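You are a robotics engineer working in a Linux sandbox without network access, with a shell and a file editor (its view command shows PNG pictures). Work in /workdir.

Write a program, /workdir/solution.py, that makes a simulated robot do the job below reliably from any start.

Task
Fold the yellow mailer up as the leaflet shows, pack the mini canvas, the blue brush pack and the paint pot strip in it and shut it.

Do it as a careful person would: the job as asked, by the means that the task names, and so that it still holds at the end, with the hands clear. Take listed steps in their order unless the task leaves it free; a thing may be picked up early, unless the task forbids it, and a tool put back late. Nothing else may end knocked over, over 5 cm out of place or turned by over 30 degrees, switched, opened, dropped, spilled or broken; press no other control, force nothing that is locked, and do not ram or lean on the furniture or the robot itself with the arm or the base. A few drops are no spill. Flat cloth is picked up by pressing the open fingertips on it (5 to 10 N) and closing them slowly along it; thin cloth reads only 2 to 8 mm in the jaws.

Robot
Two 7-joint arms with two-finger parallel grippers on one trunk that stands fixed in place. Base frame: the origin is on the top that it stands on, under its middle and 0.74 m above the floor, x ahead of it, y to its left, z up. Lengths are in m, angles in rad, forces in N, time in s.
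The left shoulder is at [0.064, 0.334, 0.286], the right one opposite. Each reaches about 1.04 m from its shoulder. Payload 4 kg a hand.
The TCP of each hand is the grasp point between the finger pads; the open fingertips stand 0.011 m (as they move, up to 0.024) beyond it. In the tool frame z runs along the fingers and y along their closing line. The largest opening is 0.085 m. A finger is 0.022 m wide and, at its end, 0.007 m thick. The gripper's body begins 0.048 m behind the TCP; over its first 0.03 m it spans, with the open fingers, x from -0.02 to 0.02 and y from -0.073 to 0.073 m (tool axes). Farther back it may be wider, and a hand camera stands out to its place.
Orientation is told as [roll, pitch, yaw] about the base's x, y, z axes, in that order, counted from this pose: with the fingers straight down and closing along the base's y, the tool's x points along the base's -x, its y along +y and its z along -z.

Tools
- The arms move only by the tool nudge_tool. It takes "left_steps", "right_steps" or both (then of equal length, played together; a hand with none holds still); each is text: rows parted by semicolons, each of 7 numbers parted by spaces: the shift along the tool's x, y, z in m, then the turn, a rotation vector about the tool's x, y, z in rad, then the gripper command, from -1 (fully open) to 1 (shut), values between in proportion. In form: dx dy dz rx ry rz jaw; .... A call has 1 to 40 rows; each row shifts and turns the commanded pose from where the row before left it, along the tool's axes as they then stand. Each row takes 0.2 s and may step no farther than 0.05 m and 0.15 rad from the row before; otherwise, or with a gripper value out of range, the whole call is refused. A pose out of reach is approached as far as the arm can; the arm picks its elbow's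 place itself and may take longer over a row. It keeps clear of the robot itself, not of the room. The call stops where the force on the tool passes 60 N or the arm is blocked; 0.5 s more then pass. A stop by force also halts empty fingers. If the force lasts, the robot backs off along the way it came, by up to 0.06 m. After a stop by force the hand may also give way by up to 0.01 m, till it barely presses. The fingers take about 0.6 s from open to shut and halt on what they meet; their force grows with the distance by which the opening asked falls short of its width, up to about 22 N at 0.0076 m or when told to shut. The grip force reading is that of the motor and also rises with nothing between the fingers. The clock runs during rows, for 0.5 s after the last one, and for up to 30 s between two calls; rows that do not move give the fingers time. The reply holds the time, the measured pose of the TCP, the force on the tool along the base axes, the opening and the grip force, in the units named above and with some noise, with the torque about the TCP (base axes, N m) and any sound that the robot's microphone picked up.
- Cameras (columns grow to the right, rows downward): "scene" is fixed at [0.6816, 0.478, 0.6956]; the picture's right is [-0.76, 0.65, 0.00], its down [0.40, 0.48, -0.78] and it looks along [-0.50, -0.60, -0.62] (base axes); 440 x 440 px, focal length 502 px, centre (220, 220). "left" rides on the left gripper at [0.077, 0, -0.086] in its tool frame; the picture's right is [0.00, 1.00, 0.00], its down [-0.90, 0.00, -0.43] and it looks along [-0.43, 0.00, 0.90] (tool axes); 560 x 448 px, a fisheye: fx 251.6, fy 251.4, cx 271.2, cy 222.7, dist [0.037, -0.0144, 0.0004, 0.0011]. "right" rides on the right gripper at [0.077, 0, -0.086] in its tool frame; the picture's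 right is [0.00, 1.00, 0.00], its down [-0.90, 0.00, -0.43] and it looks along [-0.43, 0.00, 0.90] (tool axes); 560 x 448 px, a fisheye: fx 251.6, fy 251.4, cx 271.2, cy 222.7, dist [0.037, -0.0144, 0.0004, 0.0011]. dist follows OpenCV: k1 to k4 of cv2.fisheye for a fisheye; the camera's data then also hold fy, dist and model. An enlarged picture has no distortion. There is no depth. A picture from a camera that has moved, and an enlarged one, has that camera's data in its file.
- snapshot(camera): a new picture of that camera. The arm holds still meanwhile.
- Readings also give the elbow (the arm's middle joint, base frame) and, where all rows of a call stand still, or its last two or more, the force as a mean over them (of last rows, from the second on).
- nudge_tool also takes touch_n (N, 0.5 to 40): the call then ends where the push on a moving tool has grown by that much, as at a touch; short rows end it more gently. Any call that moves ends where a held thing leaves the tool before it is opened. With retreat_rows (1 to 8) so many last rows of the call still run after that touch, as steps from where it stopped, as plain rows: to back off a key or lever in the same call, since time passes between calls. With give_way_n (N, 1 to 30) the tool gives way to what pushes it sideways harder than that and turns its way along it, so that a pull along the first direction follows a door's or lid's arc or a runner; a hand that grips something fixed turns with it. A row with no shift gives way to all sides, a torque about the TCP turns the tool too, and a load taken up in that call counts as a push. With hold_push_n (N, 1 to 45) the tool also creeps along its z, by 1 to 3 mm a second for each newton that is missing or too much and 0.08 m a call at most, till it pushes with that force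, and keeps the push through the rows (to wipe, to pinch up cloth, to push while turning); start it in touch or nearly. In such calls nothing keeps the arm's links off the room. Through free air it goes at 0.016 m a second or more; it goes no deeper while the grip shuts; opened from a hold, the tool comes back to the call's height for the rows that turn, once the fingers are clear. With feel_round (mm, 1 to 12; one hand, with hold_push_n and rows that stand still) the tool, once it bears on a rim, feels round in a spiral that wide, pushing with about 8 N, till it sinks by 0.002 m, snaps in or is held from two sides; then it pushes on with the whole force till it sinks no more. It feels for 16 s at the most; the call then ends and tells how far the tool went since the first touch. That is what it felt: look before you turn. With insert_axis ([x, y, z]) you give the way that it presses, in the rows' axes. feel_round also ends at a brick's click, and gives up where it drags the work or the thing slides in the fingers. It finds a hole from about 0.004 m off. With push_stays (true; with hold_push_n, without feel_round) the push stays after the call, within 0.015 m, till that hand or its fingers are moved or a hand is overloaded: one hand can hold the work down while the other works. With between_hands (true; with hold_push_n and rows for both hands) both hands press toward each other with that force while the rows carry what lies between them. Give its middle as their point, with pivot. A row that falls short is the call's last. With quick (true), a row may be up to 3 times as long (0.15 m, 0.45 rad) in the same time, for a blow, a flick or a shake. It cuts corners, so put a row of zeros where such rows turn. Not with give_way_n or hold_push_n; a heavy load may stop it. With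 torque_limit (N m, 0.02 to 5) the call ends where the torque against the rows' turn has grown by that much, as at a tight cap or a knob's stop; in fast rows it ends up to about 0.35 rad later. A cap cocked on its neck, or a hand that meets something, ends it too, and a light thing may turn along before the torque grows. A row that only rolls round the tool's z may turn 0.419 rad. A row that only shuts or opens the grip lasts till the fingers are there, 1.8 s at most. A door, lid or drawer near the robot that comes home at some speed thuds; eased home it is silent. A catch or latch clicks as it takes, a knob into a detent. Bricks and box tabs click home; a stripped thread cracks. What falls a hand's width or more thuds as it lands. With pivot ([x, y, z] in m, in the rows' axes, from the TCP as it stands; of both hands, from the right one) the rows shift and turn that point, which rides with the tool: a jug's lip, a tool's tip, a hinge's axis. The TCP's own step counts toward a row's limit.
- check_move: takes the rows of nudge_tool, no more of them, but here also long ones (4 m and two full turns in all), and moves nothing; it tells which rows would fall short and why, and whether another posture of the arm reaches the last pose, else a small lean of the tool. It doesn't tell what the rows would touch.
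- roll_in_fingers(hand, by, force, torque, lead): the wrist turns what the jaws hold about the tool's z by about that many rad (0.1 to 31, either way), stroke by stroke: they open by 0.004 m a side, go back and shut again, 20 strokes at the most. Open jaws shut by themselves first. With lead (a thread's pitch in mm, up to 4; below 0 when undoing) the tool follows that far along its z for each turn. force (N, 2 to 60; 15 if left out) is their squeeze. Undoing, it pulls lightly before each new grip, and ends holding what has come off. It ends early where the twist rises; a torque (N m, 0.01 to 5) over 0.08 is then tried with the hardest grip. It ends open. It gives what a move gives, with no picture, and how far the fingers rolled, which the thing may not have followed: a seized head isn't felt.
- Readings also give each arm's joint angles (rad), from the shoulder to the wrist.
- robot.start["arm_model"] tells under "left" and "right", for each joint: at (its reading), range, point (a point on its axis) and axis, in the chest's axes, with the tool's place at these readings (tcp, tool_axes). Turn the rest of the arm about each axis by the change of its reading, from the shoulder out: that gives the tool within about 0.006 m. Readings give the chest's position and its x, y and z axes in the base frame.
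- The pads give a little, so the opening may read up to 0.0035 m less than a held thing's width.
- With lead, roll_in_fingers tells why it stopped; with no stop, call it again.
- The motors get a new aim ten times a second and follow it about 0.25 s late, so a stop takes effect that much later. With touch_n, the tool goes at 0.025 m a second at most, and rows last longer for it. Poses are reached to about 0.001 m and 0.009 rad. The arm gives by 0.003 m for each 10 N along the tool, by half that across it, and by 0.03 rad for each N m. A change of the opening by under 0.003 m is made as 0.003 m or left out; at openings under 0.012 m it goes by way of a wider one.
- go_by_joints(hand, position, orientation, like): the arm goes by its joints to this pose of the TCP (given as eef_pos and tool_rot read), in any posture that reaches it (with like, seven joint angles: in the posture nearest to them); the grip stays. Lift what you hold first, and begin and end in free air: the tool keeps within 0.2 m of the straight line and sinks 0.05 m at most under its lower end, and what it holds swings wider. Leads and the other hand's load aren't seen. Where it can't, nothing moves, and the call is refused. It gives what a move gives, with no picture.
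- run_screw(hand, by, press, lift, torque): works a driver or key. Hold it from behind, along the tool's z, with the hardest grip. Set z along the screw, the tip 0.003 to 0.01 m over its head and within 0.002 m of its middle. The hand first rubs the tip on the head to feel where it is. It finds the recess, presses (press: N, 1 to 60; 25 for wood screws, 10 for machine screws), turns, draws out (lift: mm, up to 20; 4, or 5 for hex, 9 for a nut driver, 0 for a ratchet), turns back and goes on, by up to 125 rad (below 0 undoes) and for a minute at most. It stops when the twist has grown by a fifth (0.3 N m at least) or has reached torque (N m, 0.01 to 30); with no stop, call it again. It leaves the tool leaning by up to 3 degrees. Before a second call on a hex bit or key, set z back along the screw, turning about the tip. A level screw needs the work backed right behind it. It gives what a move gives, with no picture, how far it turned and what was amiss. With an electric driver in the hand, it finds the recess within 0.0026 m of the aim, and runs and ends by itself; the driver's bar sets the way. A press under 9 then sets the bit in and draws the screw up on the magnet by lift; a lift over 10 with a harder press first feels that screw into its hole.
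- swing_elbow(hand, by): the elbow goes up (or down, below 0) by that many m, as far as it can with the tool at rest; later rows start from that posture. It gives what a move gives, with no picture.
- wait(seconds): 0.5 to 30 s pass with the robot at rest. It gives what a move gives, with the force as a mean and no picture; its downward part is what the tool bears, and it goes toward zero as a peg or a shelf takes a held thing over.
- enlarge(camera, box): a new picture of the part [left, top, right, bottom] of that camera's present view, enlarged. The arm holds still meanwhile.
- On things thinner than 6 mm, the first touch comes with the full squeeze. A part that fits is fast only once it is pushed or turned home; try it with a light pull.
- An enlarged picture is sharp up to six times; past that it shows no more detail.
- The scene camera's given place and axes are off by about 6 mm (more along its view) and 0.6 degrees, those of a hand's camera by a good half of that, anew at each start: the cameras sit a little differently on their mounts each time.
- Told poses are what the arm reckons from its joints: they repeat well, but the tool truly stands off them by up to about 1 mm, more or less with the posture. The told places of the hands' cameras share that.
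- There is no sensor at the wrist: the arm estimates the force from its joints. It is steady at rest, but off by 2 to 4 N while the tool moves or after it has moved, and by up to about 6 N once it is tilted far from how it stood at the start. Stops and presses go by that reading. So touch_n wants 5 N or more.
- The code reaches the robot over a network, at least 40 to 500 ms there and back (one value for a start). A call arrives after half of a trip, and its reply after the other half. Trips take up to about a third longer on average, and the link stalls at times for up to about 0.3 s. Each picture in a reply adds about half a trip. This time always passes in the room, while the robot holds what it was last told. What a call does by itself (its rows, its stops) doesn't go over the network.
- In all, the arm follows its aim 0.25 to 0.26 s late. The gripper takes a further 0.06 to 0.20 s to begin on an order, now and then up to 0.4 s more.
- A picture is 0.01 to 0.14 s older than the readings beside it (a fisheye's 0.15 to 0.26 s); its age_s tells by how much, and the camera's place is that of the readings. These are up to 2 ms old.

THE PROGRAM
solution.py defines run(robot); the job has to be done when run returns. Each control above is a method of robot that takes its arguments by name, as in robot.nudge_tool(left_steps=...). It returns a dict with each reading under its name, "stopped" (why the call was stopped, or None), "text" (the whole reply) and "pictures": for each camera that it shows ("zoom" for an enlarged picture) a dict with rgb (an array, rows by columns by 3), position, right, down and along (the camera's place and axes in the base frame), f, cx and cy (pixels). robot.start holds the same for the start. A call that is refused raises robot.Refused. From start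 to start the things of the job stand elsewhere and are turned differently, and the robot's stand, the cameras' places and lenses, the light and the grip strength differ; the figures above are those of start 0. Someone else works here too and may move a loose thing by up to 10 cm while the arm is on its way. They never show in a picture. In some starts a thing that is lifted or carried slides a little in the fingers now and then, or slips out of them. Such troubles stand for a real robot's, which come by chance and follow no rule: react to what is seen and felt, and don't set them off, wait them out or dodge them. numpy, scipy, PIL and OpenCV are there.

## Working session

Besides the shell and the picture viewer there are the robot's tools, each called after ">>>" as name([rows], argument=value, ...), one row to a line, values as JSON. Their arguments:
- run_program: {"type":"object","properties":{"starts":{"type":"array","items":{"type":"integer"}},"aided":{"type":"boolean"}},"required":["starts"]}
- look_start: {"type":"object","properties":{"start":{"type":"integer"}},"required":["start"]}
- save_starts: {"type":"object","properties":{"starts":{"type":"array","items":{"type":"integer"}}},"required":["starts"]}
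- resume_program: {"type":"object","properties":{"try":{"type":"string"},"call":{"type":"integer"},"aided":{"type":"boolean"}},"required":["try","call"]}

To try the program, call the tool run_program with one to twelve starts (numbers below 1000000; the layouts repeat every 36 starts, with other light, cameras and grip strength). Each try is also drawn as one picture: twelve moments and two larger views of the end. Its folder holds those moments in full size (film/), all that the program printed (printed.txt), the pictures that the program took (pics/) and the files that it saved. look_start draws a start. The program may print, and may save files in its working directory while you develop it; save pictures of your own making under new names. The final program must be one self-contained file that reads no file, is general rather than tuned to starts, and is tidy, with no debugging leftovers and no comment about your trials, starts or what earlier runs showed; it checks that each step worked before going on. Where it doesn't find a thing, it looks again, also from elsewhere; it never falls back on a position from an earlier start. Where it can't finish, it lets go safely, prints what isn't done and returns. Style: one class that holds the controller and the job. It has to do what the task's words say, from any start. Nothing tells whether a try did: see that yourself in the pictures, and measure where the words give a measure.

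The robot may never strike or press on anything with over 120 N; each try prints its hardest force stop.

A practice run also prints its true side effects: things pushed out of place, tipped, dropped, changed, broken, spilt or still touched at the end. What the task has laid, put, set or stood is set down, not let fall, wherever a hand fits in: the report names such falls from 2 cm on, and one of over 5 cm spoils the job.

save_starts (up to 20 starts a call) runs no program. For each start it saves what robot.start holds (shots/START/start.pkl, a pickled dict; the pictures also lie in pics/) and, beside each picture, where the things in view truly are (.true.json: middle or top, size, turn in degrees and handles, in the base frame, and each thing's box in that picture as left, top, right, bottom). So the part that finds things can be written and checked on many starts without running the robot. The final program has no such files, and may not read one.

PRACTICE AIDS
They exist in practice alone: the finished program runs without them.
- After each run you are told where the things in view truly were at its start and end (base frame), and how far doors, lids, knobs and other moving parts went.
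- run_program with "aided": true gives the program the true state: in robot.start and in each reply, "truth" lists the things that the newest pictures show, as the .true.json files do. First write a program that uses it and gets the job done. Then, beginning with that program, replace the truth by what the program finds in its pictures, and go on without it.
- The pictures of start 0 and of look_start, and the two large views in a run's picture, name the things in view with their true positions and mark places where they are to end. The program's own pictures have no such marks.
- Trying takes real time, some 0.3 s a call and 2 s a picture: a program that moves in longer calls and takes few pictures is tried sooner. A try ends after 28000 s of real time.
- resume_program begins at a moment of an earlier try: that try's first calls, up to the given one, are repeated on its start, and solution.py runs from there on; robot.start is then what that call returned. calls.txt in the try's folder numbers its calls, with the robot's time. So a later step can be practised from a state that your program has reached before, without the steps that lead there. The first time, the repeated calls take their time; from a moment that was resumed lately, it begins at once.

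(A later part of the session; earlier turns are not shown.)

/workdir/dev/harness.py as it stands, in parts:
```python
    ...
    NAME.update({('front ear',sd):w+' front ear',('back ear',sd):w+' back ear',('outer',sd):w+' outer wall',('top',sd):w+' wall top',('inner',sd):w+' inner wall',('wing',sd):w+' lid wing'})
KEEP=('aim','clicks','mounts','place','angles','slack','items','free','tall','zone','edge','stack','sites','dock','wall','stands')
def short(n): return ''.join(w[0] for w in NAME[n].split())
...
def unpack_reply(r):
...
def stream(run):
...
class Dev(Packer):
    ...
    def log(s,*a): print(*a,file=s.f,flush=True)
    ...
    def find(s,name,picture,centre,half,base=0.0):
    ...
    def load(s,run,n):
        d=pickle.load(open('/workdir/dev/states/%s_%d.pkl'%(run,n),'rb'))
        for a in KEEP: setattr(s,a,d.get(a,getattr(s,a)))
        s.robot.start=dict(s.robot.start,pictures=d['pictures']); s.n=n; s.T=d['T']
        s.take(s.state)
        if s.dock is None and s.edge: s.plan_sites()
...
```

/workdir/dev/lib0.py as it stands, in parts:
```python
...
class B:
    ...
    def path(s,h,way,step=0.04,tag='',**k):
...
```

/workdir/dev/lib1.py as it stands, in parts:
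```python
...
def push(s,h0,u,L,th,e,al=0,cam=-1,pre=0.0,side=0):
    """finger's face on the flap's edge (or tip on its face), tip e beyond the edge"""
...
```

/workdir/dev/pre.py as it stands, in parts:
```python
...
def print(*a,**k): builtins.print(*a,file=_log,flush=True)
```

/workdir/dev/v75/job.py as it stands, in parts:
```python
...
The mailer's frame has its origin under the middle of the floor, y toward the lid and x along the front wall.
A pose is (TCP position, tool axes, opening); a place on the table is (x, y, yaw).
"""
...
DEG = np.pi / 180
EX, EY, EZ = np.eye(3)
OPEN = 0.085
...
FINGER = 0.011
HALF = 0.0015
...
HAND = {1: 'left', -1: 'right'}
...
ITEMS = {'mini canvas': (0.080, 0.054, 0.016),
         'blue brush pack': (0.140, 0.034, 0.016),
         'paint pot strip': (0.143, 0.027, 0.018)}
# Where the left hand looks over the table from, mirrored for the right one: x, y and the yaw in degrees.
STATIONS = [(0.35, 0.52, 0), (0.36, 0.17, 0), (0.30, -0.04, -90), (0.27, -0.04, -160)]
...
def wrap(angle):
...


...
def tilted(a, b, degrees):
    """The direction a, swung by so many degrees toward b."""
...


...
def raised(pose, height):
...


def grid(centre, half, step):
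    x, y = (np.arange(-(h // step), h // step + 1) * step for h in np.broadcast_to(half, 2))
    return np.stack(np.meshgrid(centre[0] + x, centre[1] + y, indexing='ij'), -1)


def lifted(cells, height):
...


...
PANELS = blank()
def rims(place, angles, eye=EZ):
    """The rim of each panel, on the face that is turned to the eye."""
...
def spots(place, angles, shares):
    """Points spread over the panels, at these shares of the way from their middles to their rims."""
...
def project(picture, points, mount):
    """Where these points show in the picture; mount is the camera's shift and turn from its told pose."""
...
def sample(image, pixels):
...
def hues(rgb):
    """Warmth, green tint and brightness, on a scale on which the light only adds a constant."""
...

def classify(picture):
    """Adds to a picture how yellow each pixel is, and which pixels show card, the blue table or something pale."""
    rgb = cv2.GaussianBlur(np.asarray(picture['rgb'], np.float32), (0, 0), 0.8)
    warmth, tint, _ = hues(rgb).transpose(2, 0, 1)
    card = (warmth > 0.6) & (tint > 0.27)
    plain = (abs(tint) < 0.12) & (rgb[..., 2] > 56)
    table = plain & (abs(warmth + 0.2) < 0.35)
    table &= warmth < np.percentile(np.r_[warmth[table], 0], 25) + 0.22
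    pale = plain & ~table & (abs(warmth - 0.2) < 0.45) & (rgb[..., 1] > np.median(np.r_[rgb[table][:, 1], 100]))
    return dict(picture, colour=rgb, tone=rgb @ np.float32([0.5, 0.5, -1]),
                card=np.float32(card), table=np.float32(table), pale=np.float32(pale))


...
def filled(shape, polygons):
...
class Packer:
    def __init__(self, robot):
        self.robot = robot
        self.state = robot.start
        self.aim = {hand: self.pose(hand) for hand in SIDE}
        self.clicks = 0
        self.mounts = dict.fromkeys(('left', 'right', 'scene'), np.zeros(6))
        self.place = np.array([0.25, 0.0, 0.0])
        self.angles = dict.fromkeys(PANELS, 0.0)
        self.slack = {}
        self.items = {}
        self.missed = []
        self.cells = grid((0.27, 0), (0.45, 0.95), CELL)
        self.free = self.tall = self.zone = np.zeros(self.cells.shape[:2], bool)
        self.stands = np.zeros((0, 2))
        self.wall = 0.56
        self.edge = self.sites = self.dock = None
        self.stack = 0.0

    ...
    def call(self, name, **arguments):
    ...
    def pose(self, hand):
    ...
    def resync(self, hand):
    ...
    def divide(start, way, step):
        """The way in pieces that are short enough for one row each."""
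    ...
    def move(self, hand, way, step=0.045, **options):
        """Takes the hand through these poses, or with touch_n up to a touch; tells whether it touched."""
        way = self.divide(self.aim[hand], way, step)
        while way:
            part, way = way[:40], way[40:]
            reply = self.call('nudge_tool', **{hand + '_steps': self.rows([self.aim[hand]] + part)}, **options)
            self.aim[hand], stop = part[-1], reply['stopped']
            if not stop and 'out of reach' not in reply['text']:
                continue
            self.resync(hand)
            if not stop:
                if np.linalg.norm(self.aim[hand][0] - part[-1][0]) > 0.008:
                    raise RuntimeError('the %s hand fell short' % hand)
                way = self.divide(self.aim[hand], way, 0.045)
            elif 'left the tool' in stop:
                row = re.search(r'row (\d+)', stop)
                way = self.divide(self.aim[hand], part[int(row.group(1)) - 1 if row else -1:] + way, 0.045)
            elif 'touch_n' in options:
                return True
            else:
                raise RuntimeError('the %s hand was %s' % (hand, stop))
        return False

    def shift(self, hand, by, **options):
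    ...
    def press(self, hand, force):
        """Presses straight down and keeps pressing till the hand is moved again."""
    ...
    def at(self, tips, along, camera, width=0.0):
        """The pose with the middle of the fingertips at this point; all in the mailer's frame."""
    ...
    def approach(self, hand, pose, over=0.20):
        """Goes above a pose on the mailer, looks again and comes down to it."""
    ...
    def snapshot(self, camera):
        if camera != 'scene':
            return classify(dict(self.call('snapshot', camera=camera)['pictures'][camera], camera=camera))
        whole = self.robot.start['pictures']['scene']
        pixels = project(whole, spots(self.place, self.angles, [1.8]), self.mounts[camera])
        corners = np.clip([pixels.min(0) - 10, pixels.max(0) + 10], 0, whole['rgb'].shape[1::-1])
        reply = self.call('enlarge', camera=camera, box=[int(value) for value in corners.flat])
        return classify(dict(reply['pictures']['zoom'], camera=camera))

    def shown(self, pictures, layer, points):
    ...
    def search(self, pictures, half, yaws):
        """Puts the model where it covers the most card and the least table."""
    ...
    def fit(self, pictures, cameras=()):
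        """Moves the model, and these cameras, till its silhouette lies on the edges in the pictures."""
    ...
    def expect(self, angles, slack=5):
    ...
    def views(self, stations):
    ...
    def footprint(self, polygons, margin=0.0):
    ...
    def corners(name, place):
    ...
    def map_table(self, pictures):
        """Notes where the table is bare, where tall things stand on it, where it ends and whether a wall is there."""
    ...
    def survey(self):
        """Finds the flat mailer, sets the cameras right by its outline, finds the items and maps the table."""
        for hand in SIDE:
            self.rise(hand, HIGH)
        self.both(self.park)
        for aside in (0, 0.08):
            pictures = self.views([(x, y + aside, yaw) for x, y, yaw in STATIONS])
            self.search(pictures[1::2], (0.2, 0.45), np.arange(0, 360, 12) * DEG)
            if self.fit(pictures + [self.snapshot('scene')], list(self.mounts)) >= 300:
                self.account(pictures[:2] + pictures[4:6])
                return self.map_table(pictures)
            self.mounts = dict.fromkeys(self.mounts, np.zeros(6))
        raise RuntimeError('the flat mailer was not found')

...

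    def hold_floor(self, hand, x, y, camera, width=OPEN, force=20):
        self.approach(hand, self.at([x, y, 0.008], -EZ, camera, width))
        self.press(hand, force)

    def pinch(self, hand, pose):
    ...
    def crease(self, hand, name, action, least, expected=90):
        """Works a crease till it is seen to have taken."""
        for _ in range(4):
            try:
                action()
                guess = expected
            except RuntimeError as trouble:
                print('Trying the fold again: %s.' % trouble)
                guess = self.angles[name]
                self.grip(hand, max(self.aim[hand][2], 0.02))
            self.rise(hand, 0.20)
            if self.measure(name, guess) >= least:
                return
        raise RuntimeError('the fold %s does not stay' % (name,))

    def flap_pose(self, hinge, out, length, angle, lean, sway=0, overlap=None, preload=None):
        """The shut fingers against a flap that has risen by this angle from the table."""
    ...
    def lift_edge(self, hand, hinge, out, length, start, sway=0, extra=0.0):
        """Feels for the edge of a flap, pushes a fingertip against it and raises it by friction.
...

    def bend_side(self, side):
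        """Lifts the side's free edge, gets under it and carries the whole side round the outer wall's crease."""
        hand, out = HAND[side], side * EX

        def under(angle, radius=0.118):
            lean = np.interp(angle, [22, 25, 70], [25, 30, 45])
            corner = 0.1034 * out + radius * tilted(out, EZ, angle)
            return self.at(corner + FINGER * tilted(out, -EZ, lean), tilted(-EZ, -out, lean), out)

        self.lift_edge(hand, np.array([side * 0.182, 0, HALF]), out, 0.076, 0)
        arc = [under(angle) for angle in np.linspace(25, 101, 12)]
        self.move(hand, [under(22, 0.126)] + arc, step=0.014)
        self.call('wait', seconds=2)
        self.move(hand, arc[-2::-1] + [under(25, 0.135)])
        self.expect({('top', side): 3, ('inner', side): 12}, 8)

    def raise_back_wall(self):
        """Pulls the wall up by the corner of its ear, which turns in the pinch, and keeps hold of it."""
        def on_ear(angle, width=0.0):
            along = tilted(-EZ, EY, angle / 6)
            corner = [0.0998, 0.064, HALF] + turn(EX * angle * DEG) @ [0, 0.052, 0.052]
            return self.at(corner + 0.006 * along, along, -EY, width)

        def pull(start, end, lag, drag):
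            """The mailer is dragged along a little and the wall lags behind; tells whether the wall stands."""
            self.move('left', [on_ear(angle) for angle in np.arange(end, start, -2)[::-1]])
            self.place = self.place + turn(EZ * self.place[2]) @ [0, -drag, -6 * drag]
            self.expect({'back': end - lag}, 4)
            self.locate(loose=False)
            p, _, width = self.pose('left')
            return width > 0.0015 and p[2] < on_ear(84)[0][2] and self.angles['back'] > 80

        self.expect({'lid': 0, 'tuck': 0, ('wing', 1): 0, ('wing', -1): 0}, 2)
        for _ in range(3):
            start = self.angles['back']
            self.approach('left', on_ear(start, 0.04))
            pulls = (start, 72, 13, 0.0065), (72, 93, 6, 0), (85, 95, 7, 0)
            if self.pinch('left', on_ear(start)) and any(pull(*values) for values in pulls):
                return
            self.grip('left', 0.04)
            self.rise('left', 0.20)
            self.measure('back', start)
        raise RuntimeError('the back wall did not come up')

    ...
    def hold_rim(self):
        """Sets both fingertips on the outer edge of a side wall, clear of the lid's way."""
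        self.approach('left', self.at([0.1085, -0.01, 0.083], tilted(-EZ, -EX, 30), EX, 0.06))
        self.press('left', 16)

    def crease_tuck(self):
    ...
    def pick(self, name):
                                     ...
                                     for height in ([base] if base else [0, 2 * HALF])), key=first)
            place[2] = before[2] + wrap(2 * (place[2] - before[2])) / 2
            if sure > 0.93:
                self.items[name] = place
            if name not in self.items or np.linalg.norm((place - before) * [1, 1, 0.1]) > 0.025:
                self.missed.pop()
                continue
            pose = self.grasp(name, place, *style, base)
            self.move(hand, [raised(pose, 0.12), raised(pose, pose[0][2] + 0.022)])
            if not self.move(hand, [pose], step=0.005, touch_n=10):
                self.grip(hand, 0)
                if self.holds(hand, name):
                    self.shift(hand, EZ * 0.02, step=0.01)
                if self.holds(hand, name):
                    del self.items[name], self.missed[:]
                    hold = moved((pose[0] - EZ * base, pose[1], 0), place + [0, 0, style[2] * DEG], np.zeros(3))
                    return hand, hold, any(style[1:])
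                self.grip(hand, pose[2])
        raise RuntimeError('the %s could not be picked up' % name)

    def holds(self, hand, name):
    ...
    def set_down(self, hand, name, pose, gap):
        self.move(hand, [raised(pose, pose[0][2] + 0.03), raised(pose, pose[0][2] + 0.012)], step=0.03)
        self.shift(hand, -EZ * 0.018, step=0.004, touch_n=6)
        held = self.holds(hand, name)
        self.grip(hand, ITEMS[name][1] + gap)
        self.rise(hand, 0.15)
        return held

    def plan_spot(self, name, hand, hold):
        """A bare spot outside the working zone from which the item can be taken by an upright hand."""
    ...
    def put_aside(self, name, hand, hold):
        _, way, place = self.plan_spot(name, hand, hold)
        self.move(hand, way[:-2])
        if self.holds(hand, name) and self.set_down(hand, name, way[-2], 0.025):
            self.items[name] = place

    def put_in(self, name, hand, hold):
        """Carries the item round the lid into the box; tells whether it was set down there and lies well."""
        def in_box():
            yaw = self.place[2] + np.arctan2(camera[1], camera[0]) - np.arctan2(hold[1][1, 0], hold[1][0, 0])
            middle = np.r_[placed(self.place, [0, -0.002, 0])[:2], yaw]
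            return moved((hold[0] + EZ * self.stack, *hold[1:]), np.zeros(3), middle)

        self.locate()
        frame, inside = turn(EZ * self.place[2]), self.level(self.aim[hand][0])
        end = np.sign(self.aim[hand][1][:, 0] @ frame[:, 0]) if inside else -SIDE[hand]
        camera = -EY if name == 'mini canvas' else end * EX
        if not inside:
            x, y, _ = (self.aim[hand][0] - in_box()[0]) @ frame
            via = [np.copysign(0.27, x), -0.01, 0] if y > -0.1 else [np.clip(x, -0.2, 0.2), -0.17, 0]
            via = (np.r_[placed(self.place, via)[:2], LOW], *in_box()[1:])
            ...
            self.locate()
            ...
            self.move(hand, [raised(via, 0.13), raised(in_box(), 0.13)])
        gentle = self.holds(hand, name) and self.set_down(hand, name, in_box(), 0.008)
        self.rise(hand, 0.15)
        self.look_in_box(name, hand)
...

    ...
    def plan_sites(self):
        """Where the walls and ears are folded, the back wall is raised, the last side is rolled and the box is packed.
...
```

```bash
cd /workdir; python - <<'E'
import re
p='dev/job.py'; s=open(p).read()
old=s[s.index('    def bend_side(self, side):'):s.index('    def raise_back_wall(self):')]
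new='''    def bend_side(self, side):
        """Bends the side's free edge till it stays up, gets under it and carries the side round the outer crease."""
        hand, out, hinge = HAND[side], side * EX, np.array([side * 0.182, 0, HALF])

        def under(angle, radius=0.118):
            lean = np.interp(angle, [4, 25, 70], [25, 30, 45])
            corner = 0.1034 * out + radius * tilted(out, EZ, angle)
            return self.at(corner + FINGER * tilted(out, -EZ, lean), tilted(-EZ, -out, lean), out)

        self.lift_edge(hand, hinge, out, 0.076, 0)
        self.move(hand, [self.flap_pose(hinge, out, 0.076, a, 0, 0, 0.005, 0.002) for a in (50, 60)], step=0.007)
        self.move(hand, [self.at(0.279 * out + z * EZ, -EZ, out) for z in (0.05, 0.007)], step=0.025)
        arc = [under(angle) for angle in np.linspace(25, 102, 12)]
        self.move(hand, [under(4, 0.141), under(16, 0.131)] + arc, step=0.014)
        self.call('wait', seconds=2)
        self.move(hand, arc[-2::-1] + [under(25, 0.135)])
        self.expect({('top', side): 2, ('inner', side): 21}, 8)

'''
s=s.replace(old,new)
s=s.replace('''    def hold_floor(self, hand, x, y, camera, width=OPEN, force=20):
        self.approach(hand, self.at([x, y, 0.008], -EZ, camera, width))
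        self.press(hand, force)
''','''    def hold_down(self, hand, force, *where):
        self.approach(hand, self.at(*where))
        self.press(hand, force)
        self.anchors[hand] = force, *where

    def hold_floor(self, hand, x, y, camera, width=OPEN, force=20):
        self.hold_down(hand, force, [x, y, 0.008], -EZ, camera, width)
''')
s=s.replace('''        """Works a crease till it is seen to have taken."""
        for _ in range(4):
            try:
''','''        """Works a crease till it is seen to have taken; the other hand takes hold anew if it has lost its push."""
        for _ in range(4):
            for holder, hold in list(self.anchors.items()):
                if self.state[holder + '_contact_force'][2] < 7:
                    self.resync(holder)
                    self.hold_down(holder, *hold)
            try:
''')
s=s.replace('''        self.approach('left', self.at([0.1085, -0.01, 0.083], tilted(-EZ, -EX, 30), EX, 0.06))
        self.press('left', 16)
''','''        self.hold_down('left', 16, [0.1085, -0.01, 0.083], tilted(-EZ, -EX, 30), EX, 0.06)
''')
s=s.replace('''        way = self.divide(self.aim[hand], way, step)
        while way:
''','''        self.anchors.pop(hand, None)
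        way = self.divide(self.aim[hand], way, step)
        while way:
''')
s=s.replace('''        self.clicks = 0
''','''        self.anchors = {}
        self.clicks = 0
''')
open(p,'w').write(s)
E
grep -h "press<hold_rim" runs/07[0-5]*/log.txt | cut -c1-90 | head -30; ls shots | wc -l; ls -d runs/*/replies.pkl | wc -l; df -h /workdir | tail -1
```

```text
537 1071 press<hold_rim L tip[107 -11 75] e[-1 -1 -9] F[2 2 15] w61.2
493 873 press<hold_rim L tip[106 -10 75] e[-2 0 -8] F[2 2 16] w61.6
502 978 press<hold_rim L tip[107 -11 74] e[-1 -1 -10] F[5 2 16] w61.6 rwt=90
463 942 press<hold_rim L tip[109 -11 73] e[0 -1 -10] F[2 2 15] w60.7 box(287, -241, 90, 0)
539 1095 press<hold_rim L tip[108 -11 73] e[-1 -1 -10] F[4 1 16] w62.3
448 924 press<hold_rim L tip[106 -10 75] e[-3 0 -9] F[2 -1 16] w61.6
475 870 press<hold_rim L tip[106 -11 74] e[-2 -1 -9] F[2 2 16] w61.5
508 922 press<hold_rim L tip[106 -10 75] e[-2 0 -9] F[2 2 16] w61.6
585 1070 press<hold_rim L tip[107 -10 74] e[-1 0 -10] F[4 2 16] w61.5
490 827 press<hold_rim L tip[107 -11 74] e[-1 -1 -9] F[5 2 16] w61.6
36
134
/dev/vda        252G   13G   69G  16% /
```

```bash
cd /workdir; cat > dev/hue.py <<'E'
import sys; sys.path.insert(0,'/workdir/dev')
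from harness import *
seen=set(); out={}
for f in sorted(glob.glob('/workdir/runs/*/replies.pkl')):
    run=f.split('/')[-2]; st=run.split('start')[1]
    if st in seen: continue
    fh=open(f,'rb'); rec=[]
    try:
        while len(rec)<45: rec.append(pickle.load(fh))
    except EOFError: pass
    r0=rec[0][1]
    if r0.get('t',1)>0.5 or 'truth' not in r0: continue
    m=[t for t in r0['truth'] if t['name']=='yellow mailer']
    if not m: continue
    place=np.r_[m[0]['centre'][:2],m[0]['yaw']*DEG]
    pics=[]
    for x in rec[1:]:
        if x[0] in('snapshot','enlarge'):
            cam=x[2]['camera']; p=list(unpack_reply(x[1])['pictures'].values())[0]; pics.append(dict(p,camera=cam))
            if cam=='scene': break
    if len(pics)<9: continue
    seen.add(st); out[st]=(place,[dict(p,rgb=cv2.imencode('.png',p['rgb'])[1]) for p in pics[:9]])
pickle.dump(out,open('/workdir/dev/surveys.pkl','wb')); print(len(out))
E
python dev/hue.py; cat > dev/hue2.py <<'E'
import sys; sys.path.insert(0,'/workdir/dev')
from harness import *
S=pickle.load(open('/workdir/dev/surveys.pkl','rb')); A=dict.fromkeys(PANELS,0.0)
rows=[]
for st,(place,pics) in S.items():
    cells=grid(place,0.35,0.006); 
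    polys=[((r[:,:2]-cells[0,0])/0.006)[:,::-1] for r in rims(place,A)]
    d=cv2.distanceTransform(1-filled(cells.shape[:2],polys),cv2.DIST_L2,5)*0.006
    ring=lifted(cells[(d>0.02)&(d<0.05)],0); inner=spots(place,A,[0.3,0.6])
    for cam in ('left','right','scene'):
        T=[];C=[];fr=[]
        for p in pics:
            if p['camera']!=cam: continue
            q=classify(dict(p,rgb=cv2.imdecode(p['rgb'],1)))
            for pts,L in((ring,T),(inner,C)):
                px=project(q,pts[None],np.zeros(6)); c=sample(q['colour'],px)[0]; ok=c.sum(1)>60; L.append(np.c_[c,sample(q['table'],px)[0],sample(q['card'],px)[0]][ok])
        T=np.vstack(T);C=np.vstack(C); h=hues(T[:,:3]); hc=hues(C[:,:3])
        sel=(h[:,0]<np.percentile(h[:,0],20)+0.1)&(T[:,2]>45); cs=hc[:,0]>0.5
        rows.append((st,cam,*np.median(h[sel],0)[:2],np.median(T[sel,2]),T[sel,3].mean(),*np.median(hc[cs],0)[:2],C[cs,4].mean()))
for cam in ('left','right','scene'):
    a=np.array([r[2:] for r in rows if r[1]==cam]); print(cam); print(np.round(np.nanpercentile(a,[0,5,50,95,100],axis=0),2))
for r in rows:
    if r[5]<0.8 or r[8]<0.8: print(r[:2],np.round(r[2:],2))
E
python dev/hue2.py
```

```text
86
left
[[ -0.44  -0.01  76.06   0.98   1.15   0.49   0.95]
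 [ -0.31   0.   115.31   0.99   1.28   0.49   0.97]
 [ -0.25   0.02 134.58   1.     1.37   0.52   0.99]
 [ -0.16   0.04 160.41   1.     1.45   0.54   1.  ]
 [ -0.11   0.05 172.03   1.     1.56   0.57   1.  ]]
right
[[ -0.4   -0.    97.29   0.98   1.16   0.47   0.97]
 [ -0.32  -0.   109.62   0.99   1.24   0.49   0.98]
 [ -0.25   0.02 136.42   1.     1.36   0.52   0.99]
 [ -0.16   0.04 161.05   1.     1.46   0.55   1.  ]
 [ -0.09   0.06 178.08   1.     1.57   0.57   1.  ]]
scene
[[ -0.36  -0.08  81.82   0.     1.26   0.43   0.63]
 [ -0.32  -0.01  96.99   0.98   1.3    0.49   0.93]
 [ -0.22   0.01 119.8    1.     1.38   0.52   0.98]
 [ -0.13   0.04 150.61   1.     1.49   0.55   1.  ]
 [  0.28   0.05 172.91   1.     1.83   0.56   1.  ]]
('257', 'scene') [ 0.28 -0.08 93.24  0.    1.83  0.43  0.63]
```

```bash
cd /workdir; python - <<'E'
import sys; sys.path.insert(0,'/workdir/dev')
from harness import *
from PIL import Image
S=pickle.load(open('/workdir/dev/surveys.pkl','rb'))
ims=[]
for st in ('257','221','258'):
    if st in S:
        p=S[st][1]
        ims+= [cv2.resize(cv2.imdecode(p[8]['rgb'],1),(330,330))]
ims.append(cv2.resize(cv2.imdecode(S['257'][1][1]['rgb'],1),(400,330)))
ims.append(cv2.resize(unpack_reply(stream('075_start257')[0][1])['pictures']['scene']['rgb'],(330,330)))
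Image.fromarray(np.hstack(ims)).save('/tmp/m.png'); print(sorted(map(int,S)))
E
```

```text
[7, 12, 14, 37, 40, 43, 44, 48, 49, 53, 60, 66, 69, 72, 74, 75, 77, 78, 81, 82, 83, 86, 87, 88, 90, 93, 105, 108, 110, 111, 114, 117, 125, 126, 127, 128, 129, 130, 145, 161, 167, 169, 170, 171, 172, 173, 175, 176, 178, 179, 184, 185, 187, 188, 190, 191, 192, 193, 194, 195, 196, 204, 209, 210, 213, 220, 221, 222, 229, 230, 231, 233, 237, 240, 245, 249, 253, 256, 257, 258, 262, 264, 266, 270, 273, 284]
```

View /tmp/m.png

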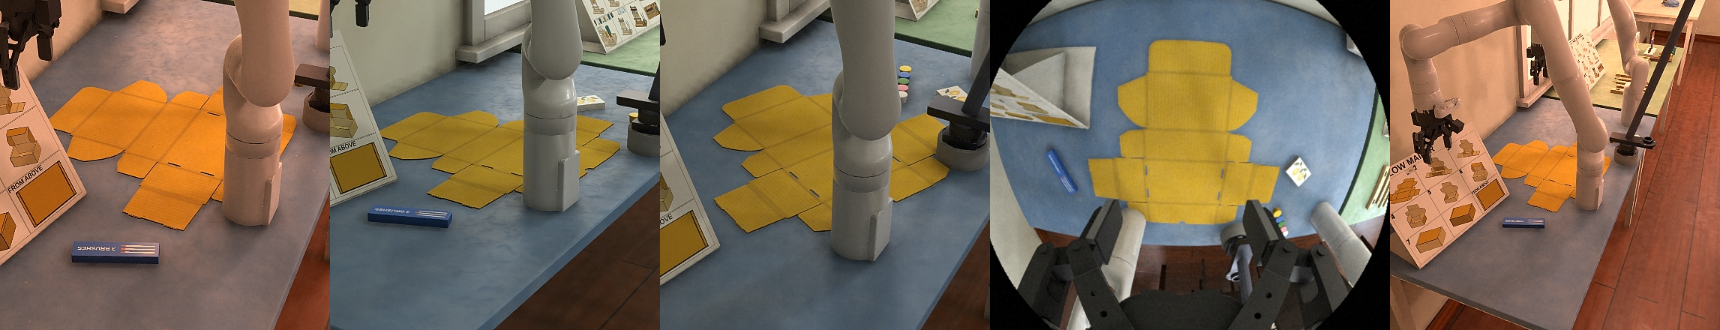

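```bash
cd /workdir; python - <<'E'
p='dev/job.py'; s=open(p).read()
s=s.replace('''def classify(picture):
    """Adds to a picture how yellow each pixel is, and which pixels show card, the blue table or something pale."""
    rgb = cv2.GaussianBlur(np.asarray(picture['rgb'], np.float32), (0, 0), 0.8)
''','''def white_balance(images):
    """The gains that give the table its usual colour; it is the hue that has the card's hue at the right distance."""
    rgb = np.vstack([cv2.resize(np.float32(image), (140, 112), interpolation=cv2.INTER_AREA) for image in images])
    rgb = rgb[rgb.max(2) > 0.4 * np.percentile(rgb, 90)]
    casts = grid((0, 0), (0.9, 0.25), 0.02).reshape(-1, 2)
    tree = cKDTree(hues(rgb)[:, :2] * [0.5, 1])
    table, card = (tree.query_ball_point((casts + hue) * [0.5, 1], radius, return_length=True)
                   for hue, radius in ((TABLE_HUE, 0.03), (CARD_HUE, 0.05)))
    cast = casts[np.argmax(table * (card + 10) / (1 + np.sum((casts / [0.5, 0.15]) ** 2, 1)))]
    return np.float32(TABLE_RGB / np.median(rgb[tree.query_ball_point((cast + TABLE_HUE) * [0.5, 1], 0.04)], 0))


def classify(picture, gains):
    """Adds to a picture how yellow each pixel is, and which pixels show card, the blue table or something pale."""
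    rgb = cv2.GaussianBlur(np.float32(picture['rgb']) * gains, (0, 0), 0.8)
''')
s=s.replace('''# Where the left hand looks over''','''TABLE_RGB = np.array([102, 118, 132])
TABLE_HUE = (-0.25, 0.02)
CARD_HUE = (1.37, 0.52)
# Where the left hand looks over''')
s=s.replace('''            return classify(dict(self.call('snapshot', camera=camera)['pictures'][camera], camera=camera))
''','''            return self.classified(self.call('snapshot', camera=camera)['pictures'][camera], camera)
''')
s=s.replace('''        return classify(dict(reply['pictures']['zoom'], camera=camera))
''','''        return self.classified(reply['pictures']['zoom'], camera)

    def classified(self, picture, camera):
        return classify(dict(picture, camera=camera), self.gains[camera])

    def balanced(self, pictures):
        """Sets the colours of these pictures right, and of all later ones from the same cameras."""
        for camera in {picture['camera'] for picture in pictures}:
            self.gains[camera] = white_balance([picture['rgb'] for picture in pictures if picture['camera'] == camera])
        return [self.classified(picture, picture['camera']) for picture in pictures]
''')
s=s.replace('''            pictures = self.views([(x, y + aside, yaw) for x, y, yaw in STATIONS])
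''','''            pictures = self.balanced(self.views([(x, y + aside, yaw) for x, y, yaw in STATIONS]))
''')
s=s.replace('''self.fit(pictures + [self.snapshot('scene')], list(self.mounts))''','''self.fit(pictures + self.balanced([self.snapshot('scene')]), list(self.mounts))''')
s=s.replace('''        self.place = np.array([0.25, 0.0, 0.0])
''','''        self.gains = dict.fromkeys(self.mounts, 1)
        self.place = np.array([0.25, 0.0, 0.0])
''')
open(p,'w').write(s)
p='dev/harness.py'; s=open(p).read()
s=s.replace("'wall','stands')","'wall','stands','gains','anchors')").replace("for a in KEEP: setattr(s,a,d.get(a,getattr(s,a)))","for a in KEEP:\n            if d.get(a) is not None: setattr(s,a,d[a])")
open(p,'w').write(s)
E
cat > dev/hue3.py <<'E'
import sys; sys.path.insert(0,'/workdir/dev')
from harness import *
S=pickle.load(open('/workdir/dev/surveys.pkl','rb'))
print(hues(np.float32(TABLE_RGB)))
G=[];worst=[];t0=time.time()
for st,(place,pics) in S.items():
    for cam in ('left','right','scene'):
        ims=[cv2.imdecode(p['rgb'],1) for p in pics if p['camera']==cam]
        g=white_balance(ims); G.append(g)
        if st=='257': print(cam,g)
        for c in ([1.3,1,0.78],[0.78,1,1.3],[1,0.88,1],[0.5,0.5,0.5],[1.4,1.4,1.4]):
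            h=white_balance([np.uint8(np.clip(i*np.float32(c),0,255)) for i in ims])
            e=np.log(h*c/g); worst.append((abs(e[0]-e[2]),abs(e[1]),st,cam,c))
G=np.array(G); print(np.percentile(np.c_[np.log(G[:,0]/G[:,2]),1.2*np.log(G[:,1])-0.6*np.log(G[:,0]*G[:,2]),G[:,1]],[0,1,5,50,95,99,100],axis=0), (time.time()-t0)/len(G)/6)
for w in sorted(worst)[-8:]: print(w)
for w in sorted(worst,key=lambda w:w[1])[-4:]: print(w)
E
python dev/hue3.py
```

```text
[-0.2492  0.0192  3.8432]
left [0.9273 0.8914 0.854 ]
right [0.9379 0.936  0.9057]
scene [0.8739 1.2198 1.4546]
[[-0.5096 -0.0336  0.7082]
 [-0.1604 -0.0295  0.7329]
 [-0.1125 -0.022   0.7856]
 [-0.0104  0.0018  1.004 ]
 [ 0.0831  0.025   1.2611]
 [ 0.1233  0.0306  1.3519]
 [ 0.1515  0.0945  1.5227]] 0.03484762069174794
(np.float64(0.052322094994252305), np.float64(0.12232427170385177), '169', 'right', [1.4, 1.4, 1.4])
(np.float64(0.054847593454585106), np.float64(0.12559799590187623), '173', 'left', [1.3, 1, 0.78])
(np.float64(0.057896022755442964), np.float64(0.1069287079440269), '110', 'left', [1.4, 1.4, 1.4])
(np.float64(0.06171752088123865), np.float64(0.13937295395309923), '12', 'left', [1.4, 1.4, 1.4])
(np.float64(0.06253817674804749), np.float64(0.16384379132200413), '187', 'left', [1.3, 1, 0.78])
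(np.float64(0.06484471141882656), np.float64(0.14674429282756238), '173', 'left', [1.4, 1.4, 1.4])
(np.float64(0.12545065089821633), np.float64(0.13510126270923248), '66', 'left', [1.4, 1.4, 1.4])
(np.float64(0.14981234024212456), np.float64(0.08904550522411861), '111', 'left', [1.4, 1.4, 1.4])
(np.float64(0.03831657932534424), np.float64(0.15790300557869508), '176', 'right', [1.3, 1, 0.78])
(np.float64(0.04695366778526033), np.float64(0.15826040972708996), '130', 'right', [1.3, 1, 0.78])
(np.float64(0.03907963732565159), np.float64(0.16357906349708545), '145', 'left', [1.4, 1.4, 1.4])
(np.float64(0.06253817674804749), np.float64(0.16384379132200413), '187', 'left', [1.3, 1, 0.78])
```

```bash
cd /workdir; cat > dev/hue4.py <<'E'
import sys; sys.path.insert(0,'/workdir/dev')
from harness import *
S=pickle.load(open('/workdir/dev/surveys.pkl','rb'))
r0=unpack_reply(stream('075_start257')[0][1])
class R: start=r0
mode=sys.argv[1]; out={}
for st,(place,pics) in S.items():
    s=Packer(R); P=[s.classified(dict(p,rgb=cv2.imdecode(p['rgb'],1)),p['camera']) for p in pics]
    if mode=='new': P=s.balanced(P)
    s.search(P[1:8:2],(0.2,0.45),np.arange(0,360,12)*DEG)
    k=s.fit(P,list(s.mounts))
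    sure={}
    for name in ITEMS:
        sure[name]=max((s.find(name,p,(0.25,p['position'][1]),0.35,b) for p in P[:2]+P[4:6] for b in (0,0.003)),key=first)
        if sure[name][0]>1: s.items[name]=sure[name][1]
    s.map_table(P[:8]); s.plan_sites()
    out[st]=dict(k=k,err=np.r_[(s.place-place)[:2]*1000,wrap((s.place-place)[2])/DEG],sure=sure,edge=s.edge,wall=s.wall,stands=len(s.stands),sites=s.sites,free=s.free.sum(),tall=s.tall.sum())
pickle.dump(out,open('/tmp/sv_%s.pkl'%mode,'wb'))
E
export OMP_NUM_THREADS=1 OPENBLAS_NUM_THREADS=1; (python dev/hue4.py old > /tmp/o1 2>&1 &  python dev/hue4.py new > /tmp/o2 2>&1; wait); cat /tmp/o1 /tmp/o2
```

```text
Still running in the background as job /tmp/bash_jobs.1000/142d709dbf38 (pid 15535).
```

```bash
cd /workdir; python - <<'E'
p='dev/job.py'; s=open(p).read()
s=s.replace('''        self.move(hand, [raised(pose, pose[0][2] + 0.03), raised(pose, pose[0][2] + 0.012)], step=0.03)
        self.shift(hand, -EZ * 0.018, step=0.004, touch_n=6)
''','''        self.move(hand, [above(pose, -0.006)], step=0.004, touch_n=6)
''')
s=s.replace('''        _, way, place = self.plan_spot(name, hand, hold)
        self.move(hand, way[:-2])
        if self.holds(hand, name) and self.set_down(hand, name, way[-2], 0.025):
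            self.items[name] = place
''','''        """Lays the item on a bare spot; takes another spot where it feels something lying there."""
        for _ in range(3):
            _, (*way, pose, _), place = self.plan_spot(name, hand, hold)
            self.move(hand, way + [above(pose, 0.03)])
            if not self.holds(hand, name):
                return
            if not self.move(hand, [above(pose, 0.008)], step=0.004, touch_n=6):
                break
            self.free &= ~self.footprint([self.corners(name, place)], 0.06)
        if self.set_down(hand, name, pose, 0.025):
            self.items[name] = place
''')
s=s.replace('''        gentle = self.holds(hand, name) and self.set_down(hand, name, in_box(), 0.008)
''','''        if self.holds(hand, name):
            self.move(hand, [above(in_box(), 0.03), above(in_box(), 0.012)], step=0.03)
        gentle = self.holds(hand, name) and self.set_down(hand, name, in_box(), 0.008)
''')
s=s.replace('''def grid(centre''','''def above(pose, gap):
    return (pose[0] + EZ * gap, *pose[1:])


def grid(centre''')
s=s.replace("[raised(pose, 0.12), raised(pose, pose[0][2] + 0.022)]","[raised(pose, 0.12), above(pose, 0.022)]")
open(p,'w').write(s)
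E
grep -n "def set_down" -A 8 dev/job.py; grep -n "def holds" -A 2 dev/job.py
```

```text
1140:    def set_down(self, hand, name, pose, gap):
1141-        self.move(hand, [above(pose, -0.006)], step=0.004, touch_n=6)
1142-        held = self.holds(hand, name)
1143-        self.grip(hand, ITEMS[name][1] + gap)
1144-        self.rise(hand, 0.15)
1145-        return held
1146-
1147-    def plan_spot(self, name, hand, hold):
1148-        """A bare spot outside the working zone from which the item can be taken by an upright hand."""
1137:    def holds(self, hand, name):
1138-        return -0.006 < self.pose(hand)[2] - ITEMS[name][1] < 0.012
1139-
```

```bash
ls -la /tmp/sv_* 2>/dev/null; ps aux | grep hue4 | head -3; cat /tmp/o1 /tmp/o2
```

```text
agent    15825  0.0  0.0   4320  2652 ?        S    08:06   0:00 grep hue4
```

```bash
cd /workdir; cat /tmp/o1 /tmp/o2; python - <<'E'
import pickle,numpy as np
np.set_printoptions(precision=3,suppress=True,linewidth=200)
A,B=(pickle.load(open('/tmp/sv_%s.pkl'%m,'rb')) for m in ('old','new'))
for n,D in (('old',A),('new',B)):
    print(n,'k',np.percentile([d['k'] for d in D.values()],[0,5,50]),'err',np.percentile([abs(d['err']) for d in D.values()],[50,95,100],axis=0).ravel())
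    for it in next(iter(D.values()))['sure']: print('  ',it,np.percentile([d['sure'][it][0] for d in D.values()],[0,5,15,50]), sum(d['sure'][it][0]<=1 for d in D.values()))
for st in A:
    a,b=A[st],B[st]; o=[]
    if abs(a['edge']-b['edge'])>0.006: o+=['edge',a['edge'],b['edge']]
    if np.isinf(a['wall'])!=np.isinf(b['wall']): o+=['wall',a['wall'],b['wall']]
    if abs(a['sites']-b['sites']).max()>0.011: o+=['sites',(b['sites']-a['sites'])[:,:2].ravel()]
    if abs(a['free']/b['free']-1)>0.05: o+=['free',a['free'],b['free']]
    if abs(a['tall']-b['tall'])>0.15*a['tall']+100: o+=['tall',a['tall'],b['tall']]
    if abs(a['k']/b['k']-1)>0.08: o+=['k',a['k'],b['k']]
    for it in a['sure']:
        x,y=a['sure'][it],b['sure'][it]
        if (x[0]>1)!=(y[0]>1) or x[0]>1 and np.linalg.norm((x[1]-y[1])[:2])>0.01: o+=[it,round(x[0],2),round(y[0],2),(x[1]-y[1])[:2]]
    if o: print(st,*o)
E
```

```text
old k [1235.   1343.25 1590.  ] err [0.408 0.5   0.183 1.39  1.418 0.431 1.644 1.905 0.518]
   mini canvas [1.192 1.261 1.288 1.313] 0
   blue brush pack [0.728 0.862 1.126 1.364] 9
   paint pot strip [1.062 1.091 1.143 1.257] 0
new k [1233.   1348.25 1589.5 ] err [0.406 0.505 0.18  1.391 1.409 0.432 1.644 1.908 0.517]
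   mini canvas [1.19  1.261 1.288 1.313] 0
   blue brush pack [0.728 0.862 1.127 1.365] 9
   paint pot strip [1.062 1.091 1.142 1.257] 0
257 k 1594 1764
```

```bash
cd /workdir; mkdir -p dev/v78; cp dev/job.py dev/v78/job.py; cp dev/wrapper.py solution.py; cat solution.py; awk 'length>120' dev/job.py
```

```text
import sys; sys.path.insert(0,'/workdir/dev')
from harness import *
def run(robot):
    Dev(robot).go()
```

>>> run_program(starts=[245,257,258,270,288,290,291,295,301,303,305,308], aided=true)

```text
start 245: the program ran to its end; ended at 868 s after 511 calls; force stops 0; side effects: none; picture: runs/078_start245/film.png
truly, at the start (base frame, m): yellow mailer middle [0.283, -0.069, 0.002], turned 115.0 degrees; mini canvas middle [0.016, 0.223, 0.008], turned 10.0 degrees; yellow mailer inside top [0.28, -0.071, 0.003], turned 115.0 degrees; blue brush pack middle [0.156, -0.568, 0.008], turned -159.0 degrees; paint pot strip middle [0.172, 0.319, 0.009], turned 88.0 degrees; yellow mailer right front ear middle [0.319, 0.09, 0.002], turned to -0.0 degrees (shut 90.0, open 0.0); yellow mailer left inner wall middle [0.378, -0.27, 0.002], turned to 0.0 degrees (shut 90.0, open 0.0); yellow mailer left wall top middle [0.361, -0.234, 0.002], turned to 0.0 degrees (shut 90.0, open 0.0); yellow mailer front wall middle [0.375, -0.026, 0.002], turned to 0.0 degrees (shut 90.0, open 0.0); yellow mailer left outer wall middle [0.344, -0.197, 0.002], turned to -0.0 degrees (shut 90.0, open 0.0); yellow mailer left back ear middle [0.248, -0.229, 0.002], turned to 0.0 degrees (shut 90.0, open 0.0); yellow mailer right outer wall middle [0.223, 0.058, 0.002], turned to -0.0 degrees (shut 90.0, open 0.0); yellow mailer left front ear middle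 [0.429, -0.143, 0.002], turned to -0.0 degrees (shut 90.0, open 0.0); yellow mailer right wall top middle [0.205, 0.095, 0.002], turned to 0.0 degrees (shut 90.0, open 0.0); yellow mailer right inner wall middle [0.188, 0.131, 0.002], turned to 0.0 degrees (shut 90.0, open 0.0); yellow mailer left lid wing middle [0.153, -0.264, 0.002], turned to 0.0 degrees (shut 90.0, open 0.0)
truly, at the end (base frame, m): yellow mailer right wall top middle [0.295, -0.141, 0.077], turned to 87.9 degrees (shut 90.0, open 0.0); yellow mailer left wall top middle [0.295, -0.341, 0.077], turned to 88.4 degrees (shut 90.0, open 0.0); yellow mailer right outer wall middle [0.295, -0.137, 0.039], turned to 89.6 degrees (shut 90.0, open 0.0); yellow mailer left outer wall middle [0.295, -0.344, 0.039], turned to 89.6 degrees (shut 90.0, open 0.0); yellow mailer right lid wing middle [0.294, -0.152, 0.046], turned to 96.1 degrees (shut 90.0, open 0.0); yellow mailer right inner wall middle [0.295, -0.144, 0.04], turned to 91.6 degrees (shut 90.0, open 0.0); yellow mailer left lid wing middle [0.294, -0.33, 0.046], turned to 96.4 degrees (shut 90.0, open 0.0); yellow mailer left inner wall middle [0.295, -0.337, 0.04], turned to 91.0 degrees (shut 90.0, open 0.0); yellow mailer lid middle [0.295, -0.241, 0.074], turned to 91.3 degrees (shut 90.0, open 0.0); yellow mailer front wall middle [0.36, -0.241, 0.039], turned to 89.5 degrees (shut 90.0, open 0.0); yellow mailer tuck flap middle [0.357, -0.241, 0.038], turned to 88.3 degrees (shut 90.0, open 0.0); yellow mailer back wall middle [0.232, -0.241, 0.039], turned to 90.8 degrees (shut 90.0, open 0.0)
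truly, parts that move: yellow mailer right front ear turns from 90 (shut) to 0 (open) degrees: -0 at the start, -24.2 to 154 on the way, 89.6 at the end; yellow mailer left inner wall turns from 90 (shut) to 0 (open) degrees: 0 at the start, 0 to 122.7 on the way, 91 at the end; yellow mailer left wall top turns from 90 (shut) to 0 (open) degrees: 0 at the start, 0 to 90.2 on the way, 88.4 at the end; yellow mailer front wall turns from 90 (shut) to 0 (open) degrees: 0 at the start, 0 to 145.3 on the way, 89.5 at the end; yellow mailer left outer wall turns from 90 (shut) to 0 (open) degrees: -0 at the start, -0 to 90.4 on the way, 89.6 at the end; yellow mailer left back ear turns from 90 (shut) to 0 (open) degrees: 0 at the start, 0 to 165.7 on the way, 89.6 at the end; yellow mailer right outer wall turns from 90 (shut) to 0 (open) degrees: -0 at the start, -0 to 90.4 on the way, 89.6 at the end; yellow mailer left front ear turns from 90 (shut) to 0 (open) degrees: -0 at the start, -24.2 to 156.1 on the way, 89.6 at the end

start 257: the program ran to its end; ended at 1243 s after 595 calls; force stops 0; side effects: none; picture: runs/078_start257/film.png
truly, at the start (base frame, m): yellow mailer middle [0.192, 0.169, 0.002], turned -92.0 degrees; mini canvas middle [0.23, -0.153, 0.008], turned -129.0 degrees; yellow mailer inside top [0.196, 0.169, 0.003], turned -92.0 degrees; blue brush pack middle [0.221, 0.527, 0.008], turned 21.0 degrees; paint pot strip middle [0.042, -0.153, 0.009], turned -147.0 degrees; leaflet middle [0.473, 0.593, 0.133], turned -101.0 degrees; yellow mailer right lid wing middle [0.389, 0.041, 0.002], turned to 0.0 degrees (shut 90.0, open 0.0); yellow mailer right back ear middle [0.287, 0.036, 0.002], turned to 0.0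 degrees (shut 90.0, open 0.0); yellow mailer lid middle [0.393, 0.161, 0.002], turned to -0.0 degrees (shut 90.0, open 0.0); yellow mailer back wall middle [0.293, 0.165, 0.002], turned to -0.0 degrees (shut 90.0, open 0.0); yellow mailer tuck flap middle [0.489, 0.158, 0.002], turned to -0.0 degrees (shut 90.0, open 0.0); yellow mailer right outer wall middle [0.187, 0.028, 0.002], turned to -0.0 degrees (shut 90.0, open 0.0); yellow mailer right wall top middle [0.185, -0.013, 0.002], turned to 0.0 degrees (shut 90.0, open 0.0); yellow mailer right inner wall middle [0.184, -0.053, 0.002], turned to 0.0 degrees (shut 90.0, open 0.0); yellow mailer left lid wing middle [0.398, 0.282, 0.002], turned to 0.0 degrees (shut 90.0, open 0.0); yellow mailer left back ear middle [0.297, 0.294, 0.002], turned to 0.0 degrees (shut 90.0, open 0.0)
truly, at the end (base frame, m): yellow mailer right wall top middle [0.291, -0.144, 0.077], turned to 88.9 degrees (shut 90.0, open 0.0); yellow mailer left wall top middle [0.289, -0.344, 0.077], turned to 89.6 degrees (shut 90.0, open 0.0); leaflet middle [0.463, -0.77, 0.133], turned -90.0 degrees; yellow mailer right outer wall middle [0.291, -0.14, 0.039], turned to 89.6 degrees (shut 90.0, open 0.0); yellow mailer left outer wall middle [0.289, -0.347, 0.039], turned to 89.6 degrees (shut 90.0, open 0.0); yellow mailer right lid wing middle [0.289, -0.156, 0.046], turned to 97.8 degrees (shut 90.0, open 0.0); yellow mailer right inner wall middle [0.291, -0.148, 0.04], turned to 90.5 degrees (shut 90.0, open 0.0); yellow mailer left inner wall middle [0.289, -0.34, 0.04], turned to 89.8 degrees (shut 90.0, open 0.0); yellow mailer left lid wing middle [0.288, -0.332, 0.046], turned to 99.0 degrees (shut 90.0, open 0.0); yellow mailer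 lid middle [0.29, -0.244, 0.074], turned to 91.1 degrees (shut 90.0, open 0.0); yellow mailer front wall middle [0.354, -0.244, 0.039], turned to 89.4 degrees (shut 90.0, open 0.0); canvas ledge middle [0.144, -0.685, 0.011], turned -180.0 degrees; yellow mailer back wall middle [0.227, -0.244, 0.039], turned to 91.0 degrees (shut 90.0, open 0.0); easel head rail middle [0.144, -0.76, 0.007], turned 0.0 degrees
truly, parts that move: yellow mailer right lid wing turns from 90 (shut) to 0 (open) degrees: 0 at the start, 0 to 169.2 on the way, 97.8 at the end; yellow mailer right back ear turns from 90 (shut) to 0 (open) degrees: 0 at the start, 0 to 162.6 on the way, 89.6 at the end; yellow mailer lid turns from 90 (shut) to 0 (open) degrees: -0 at the start, -54.3 to 91.2 on the way, 91.1 at the end; yellow mailer back wall turns from 90 (shut) to 0 (open) degrees: -0 at the start, -0 to 91 on the way, 91 at the end; yellow mailer tuck flap turns from 90 (shut) to 0 (open) degrees: -0 at the start, -0.4 to 111.4 on the way, 88.5 at the end; yellow mailer right outer wall turns from 90 (shut) to 0 (open) degrees: -0 at the start, -0 to 90.5 on the way, 89.6 at the end; yellow mailer right wall top turns from 90 (shut) to 0 (open) degrees: 0 at the start, 0 to 90.6 on the way, 88.9 at the end; yellow mailer right inner wall turns from 90 (shut) to 0 (open) degrees: 0 at the start, 0 to 125 on the way, 90.5 at the end

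start 258: the program ran to its end; ended at 1000 s after 546 calls; force stops 0; side effects: none; picture: runs/078_start258/film.png
truly, at the start (base frame, m): yellow mailer middle [0.18, 0.148, 0.002], turned -115.0 degrees; mini canvas middle [0.085, -0.186, 0.008], turned -38.0 degrees; yellow mailer inside top [0.183, 0.147, 0.003], turned -115.0 degrees; blue brush pack middle [0.095, 0.701, 0.008], turned -152.0 degrees; paint pot strip middle [0.21, -0.188, 0.009], turned 110.0 degrees; yellow mailer lid middle [0.362, 0.064, 0.002], turned to -0.0 degrees (shut 90.0, open 0.0); yellow mailer tuck flap middle [0.45, 0.023, 0.002], turned to -0.0 degrees (shut 90.0, open 0.0); yellow mailer right lid wing middle [0.312, -0.046, 0.002], turned to 0.0 degrees (shut 90.0, open 0.0); yellow mailer back wall middle [0.272, 0.105, 0.002], turned to -0.0 degrees (shut 90.0, open 0.0); leaflet middle [0.395, 0.644, 0.133], turned -103.0 degrees; yellow mailer left lid wing middle [0.413, 0.173, 0.002], turned to 0.0 degrees (shut 90.0, open 0.0); yellow mailer right back ear middle [0.216, -0.011, 0.002], turned to 0.0 degrees (shut 90.0, open 0.0); yellow mailer left back ear middle [0.325, 0.223, 0.002], turned to 0.0 degrees (shut 90.0, open 0.0); yellow mailer right outer wall middle [0.12, 0.02, 0.002], turned to -0.0 degrees (shut 90.0, open 0.0); yellow mailer left inner wall middle [0.273, 0.35, 0.002], turned to 0.0 degrees (shut 90.0, open 0.0); yellow mailer right wall top middle [0.103, -0.017, 0.002], turned to 0.0 degrees (shut 90.0, open 0.0)
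truly, at the end (base frame, m): leaflet middle [0.416, -0.719, 0.133], turned -91.0 degrees; yellow mailer right wall top middle [0.293, -0.139, 0.077], turned to 88.4 degrees (shut 90.0, open 0.0); yellow mailer left wall top middle [0.292, -0.339, 0.077], turned to 89.4 degrees (shut 90.0, open 0.0); yellow mailer right outer wall middle [0.293, -0.136, 0.039], turned to 89.6 degrees (shut 90.0, open 0.0); yellow mailer left outer wall middle [0.292, -0.343, 0.039], turned to 89.6 degrees (shut 90.0, open 0.0); yellow mailer right lid wing middle [0.292, -0.151, 0.046], turned to 97.3 degrees (shut 90.0, open 0.0); yellow mailer right inner wall middle [0.293, -0.143, 0.04], turned to 91.0 degrees (shut 90.0, open 0.0); yellow mailer left lid wing middle [0.291, -0.328, 0.046], turned to 95.9 degrees (shut 90.0, open 0.0); yellow mailer left inner wall middle [0.292, -0.335, 0.04], turned to 90.1 degrees (shut 90.0, open 0.0); yellow mailer lid middle [0.293, -0.239, 0.074], turned to 91.1 degrees (shut 90.0, open 0.0); yellow mailer front wall middle [0.357, -0.239, 0.039], turned to 89.3 degrees (shut 90.0, open 0.0); canvas ledge middle [0.094, -0.635, 0.011], turned 180.0 degrees; yellow mailer back wall middle [0.23, -0.239, 0.039], turned to 91.0 degrees (shut 90.0, open 0.0)
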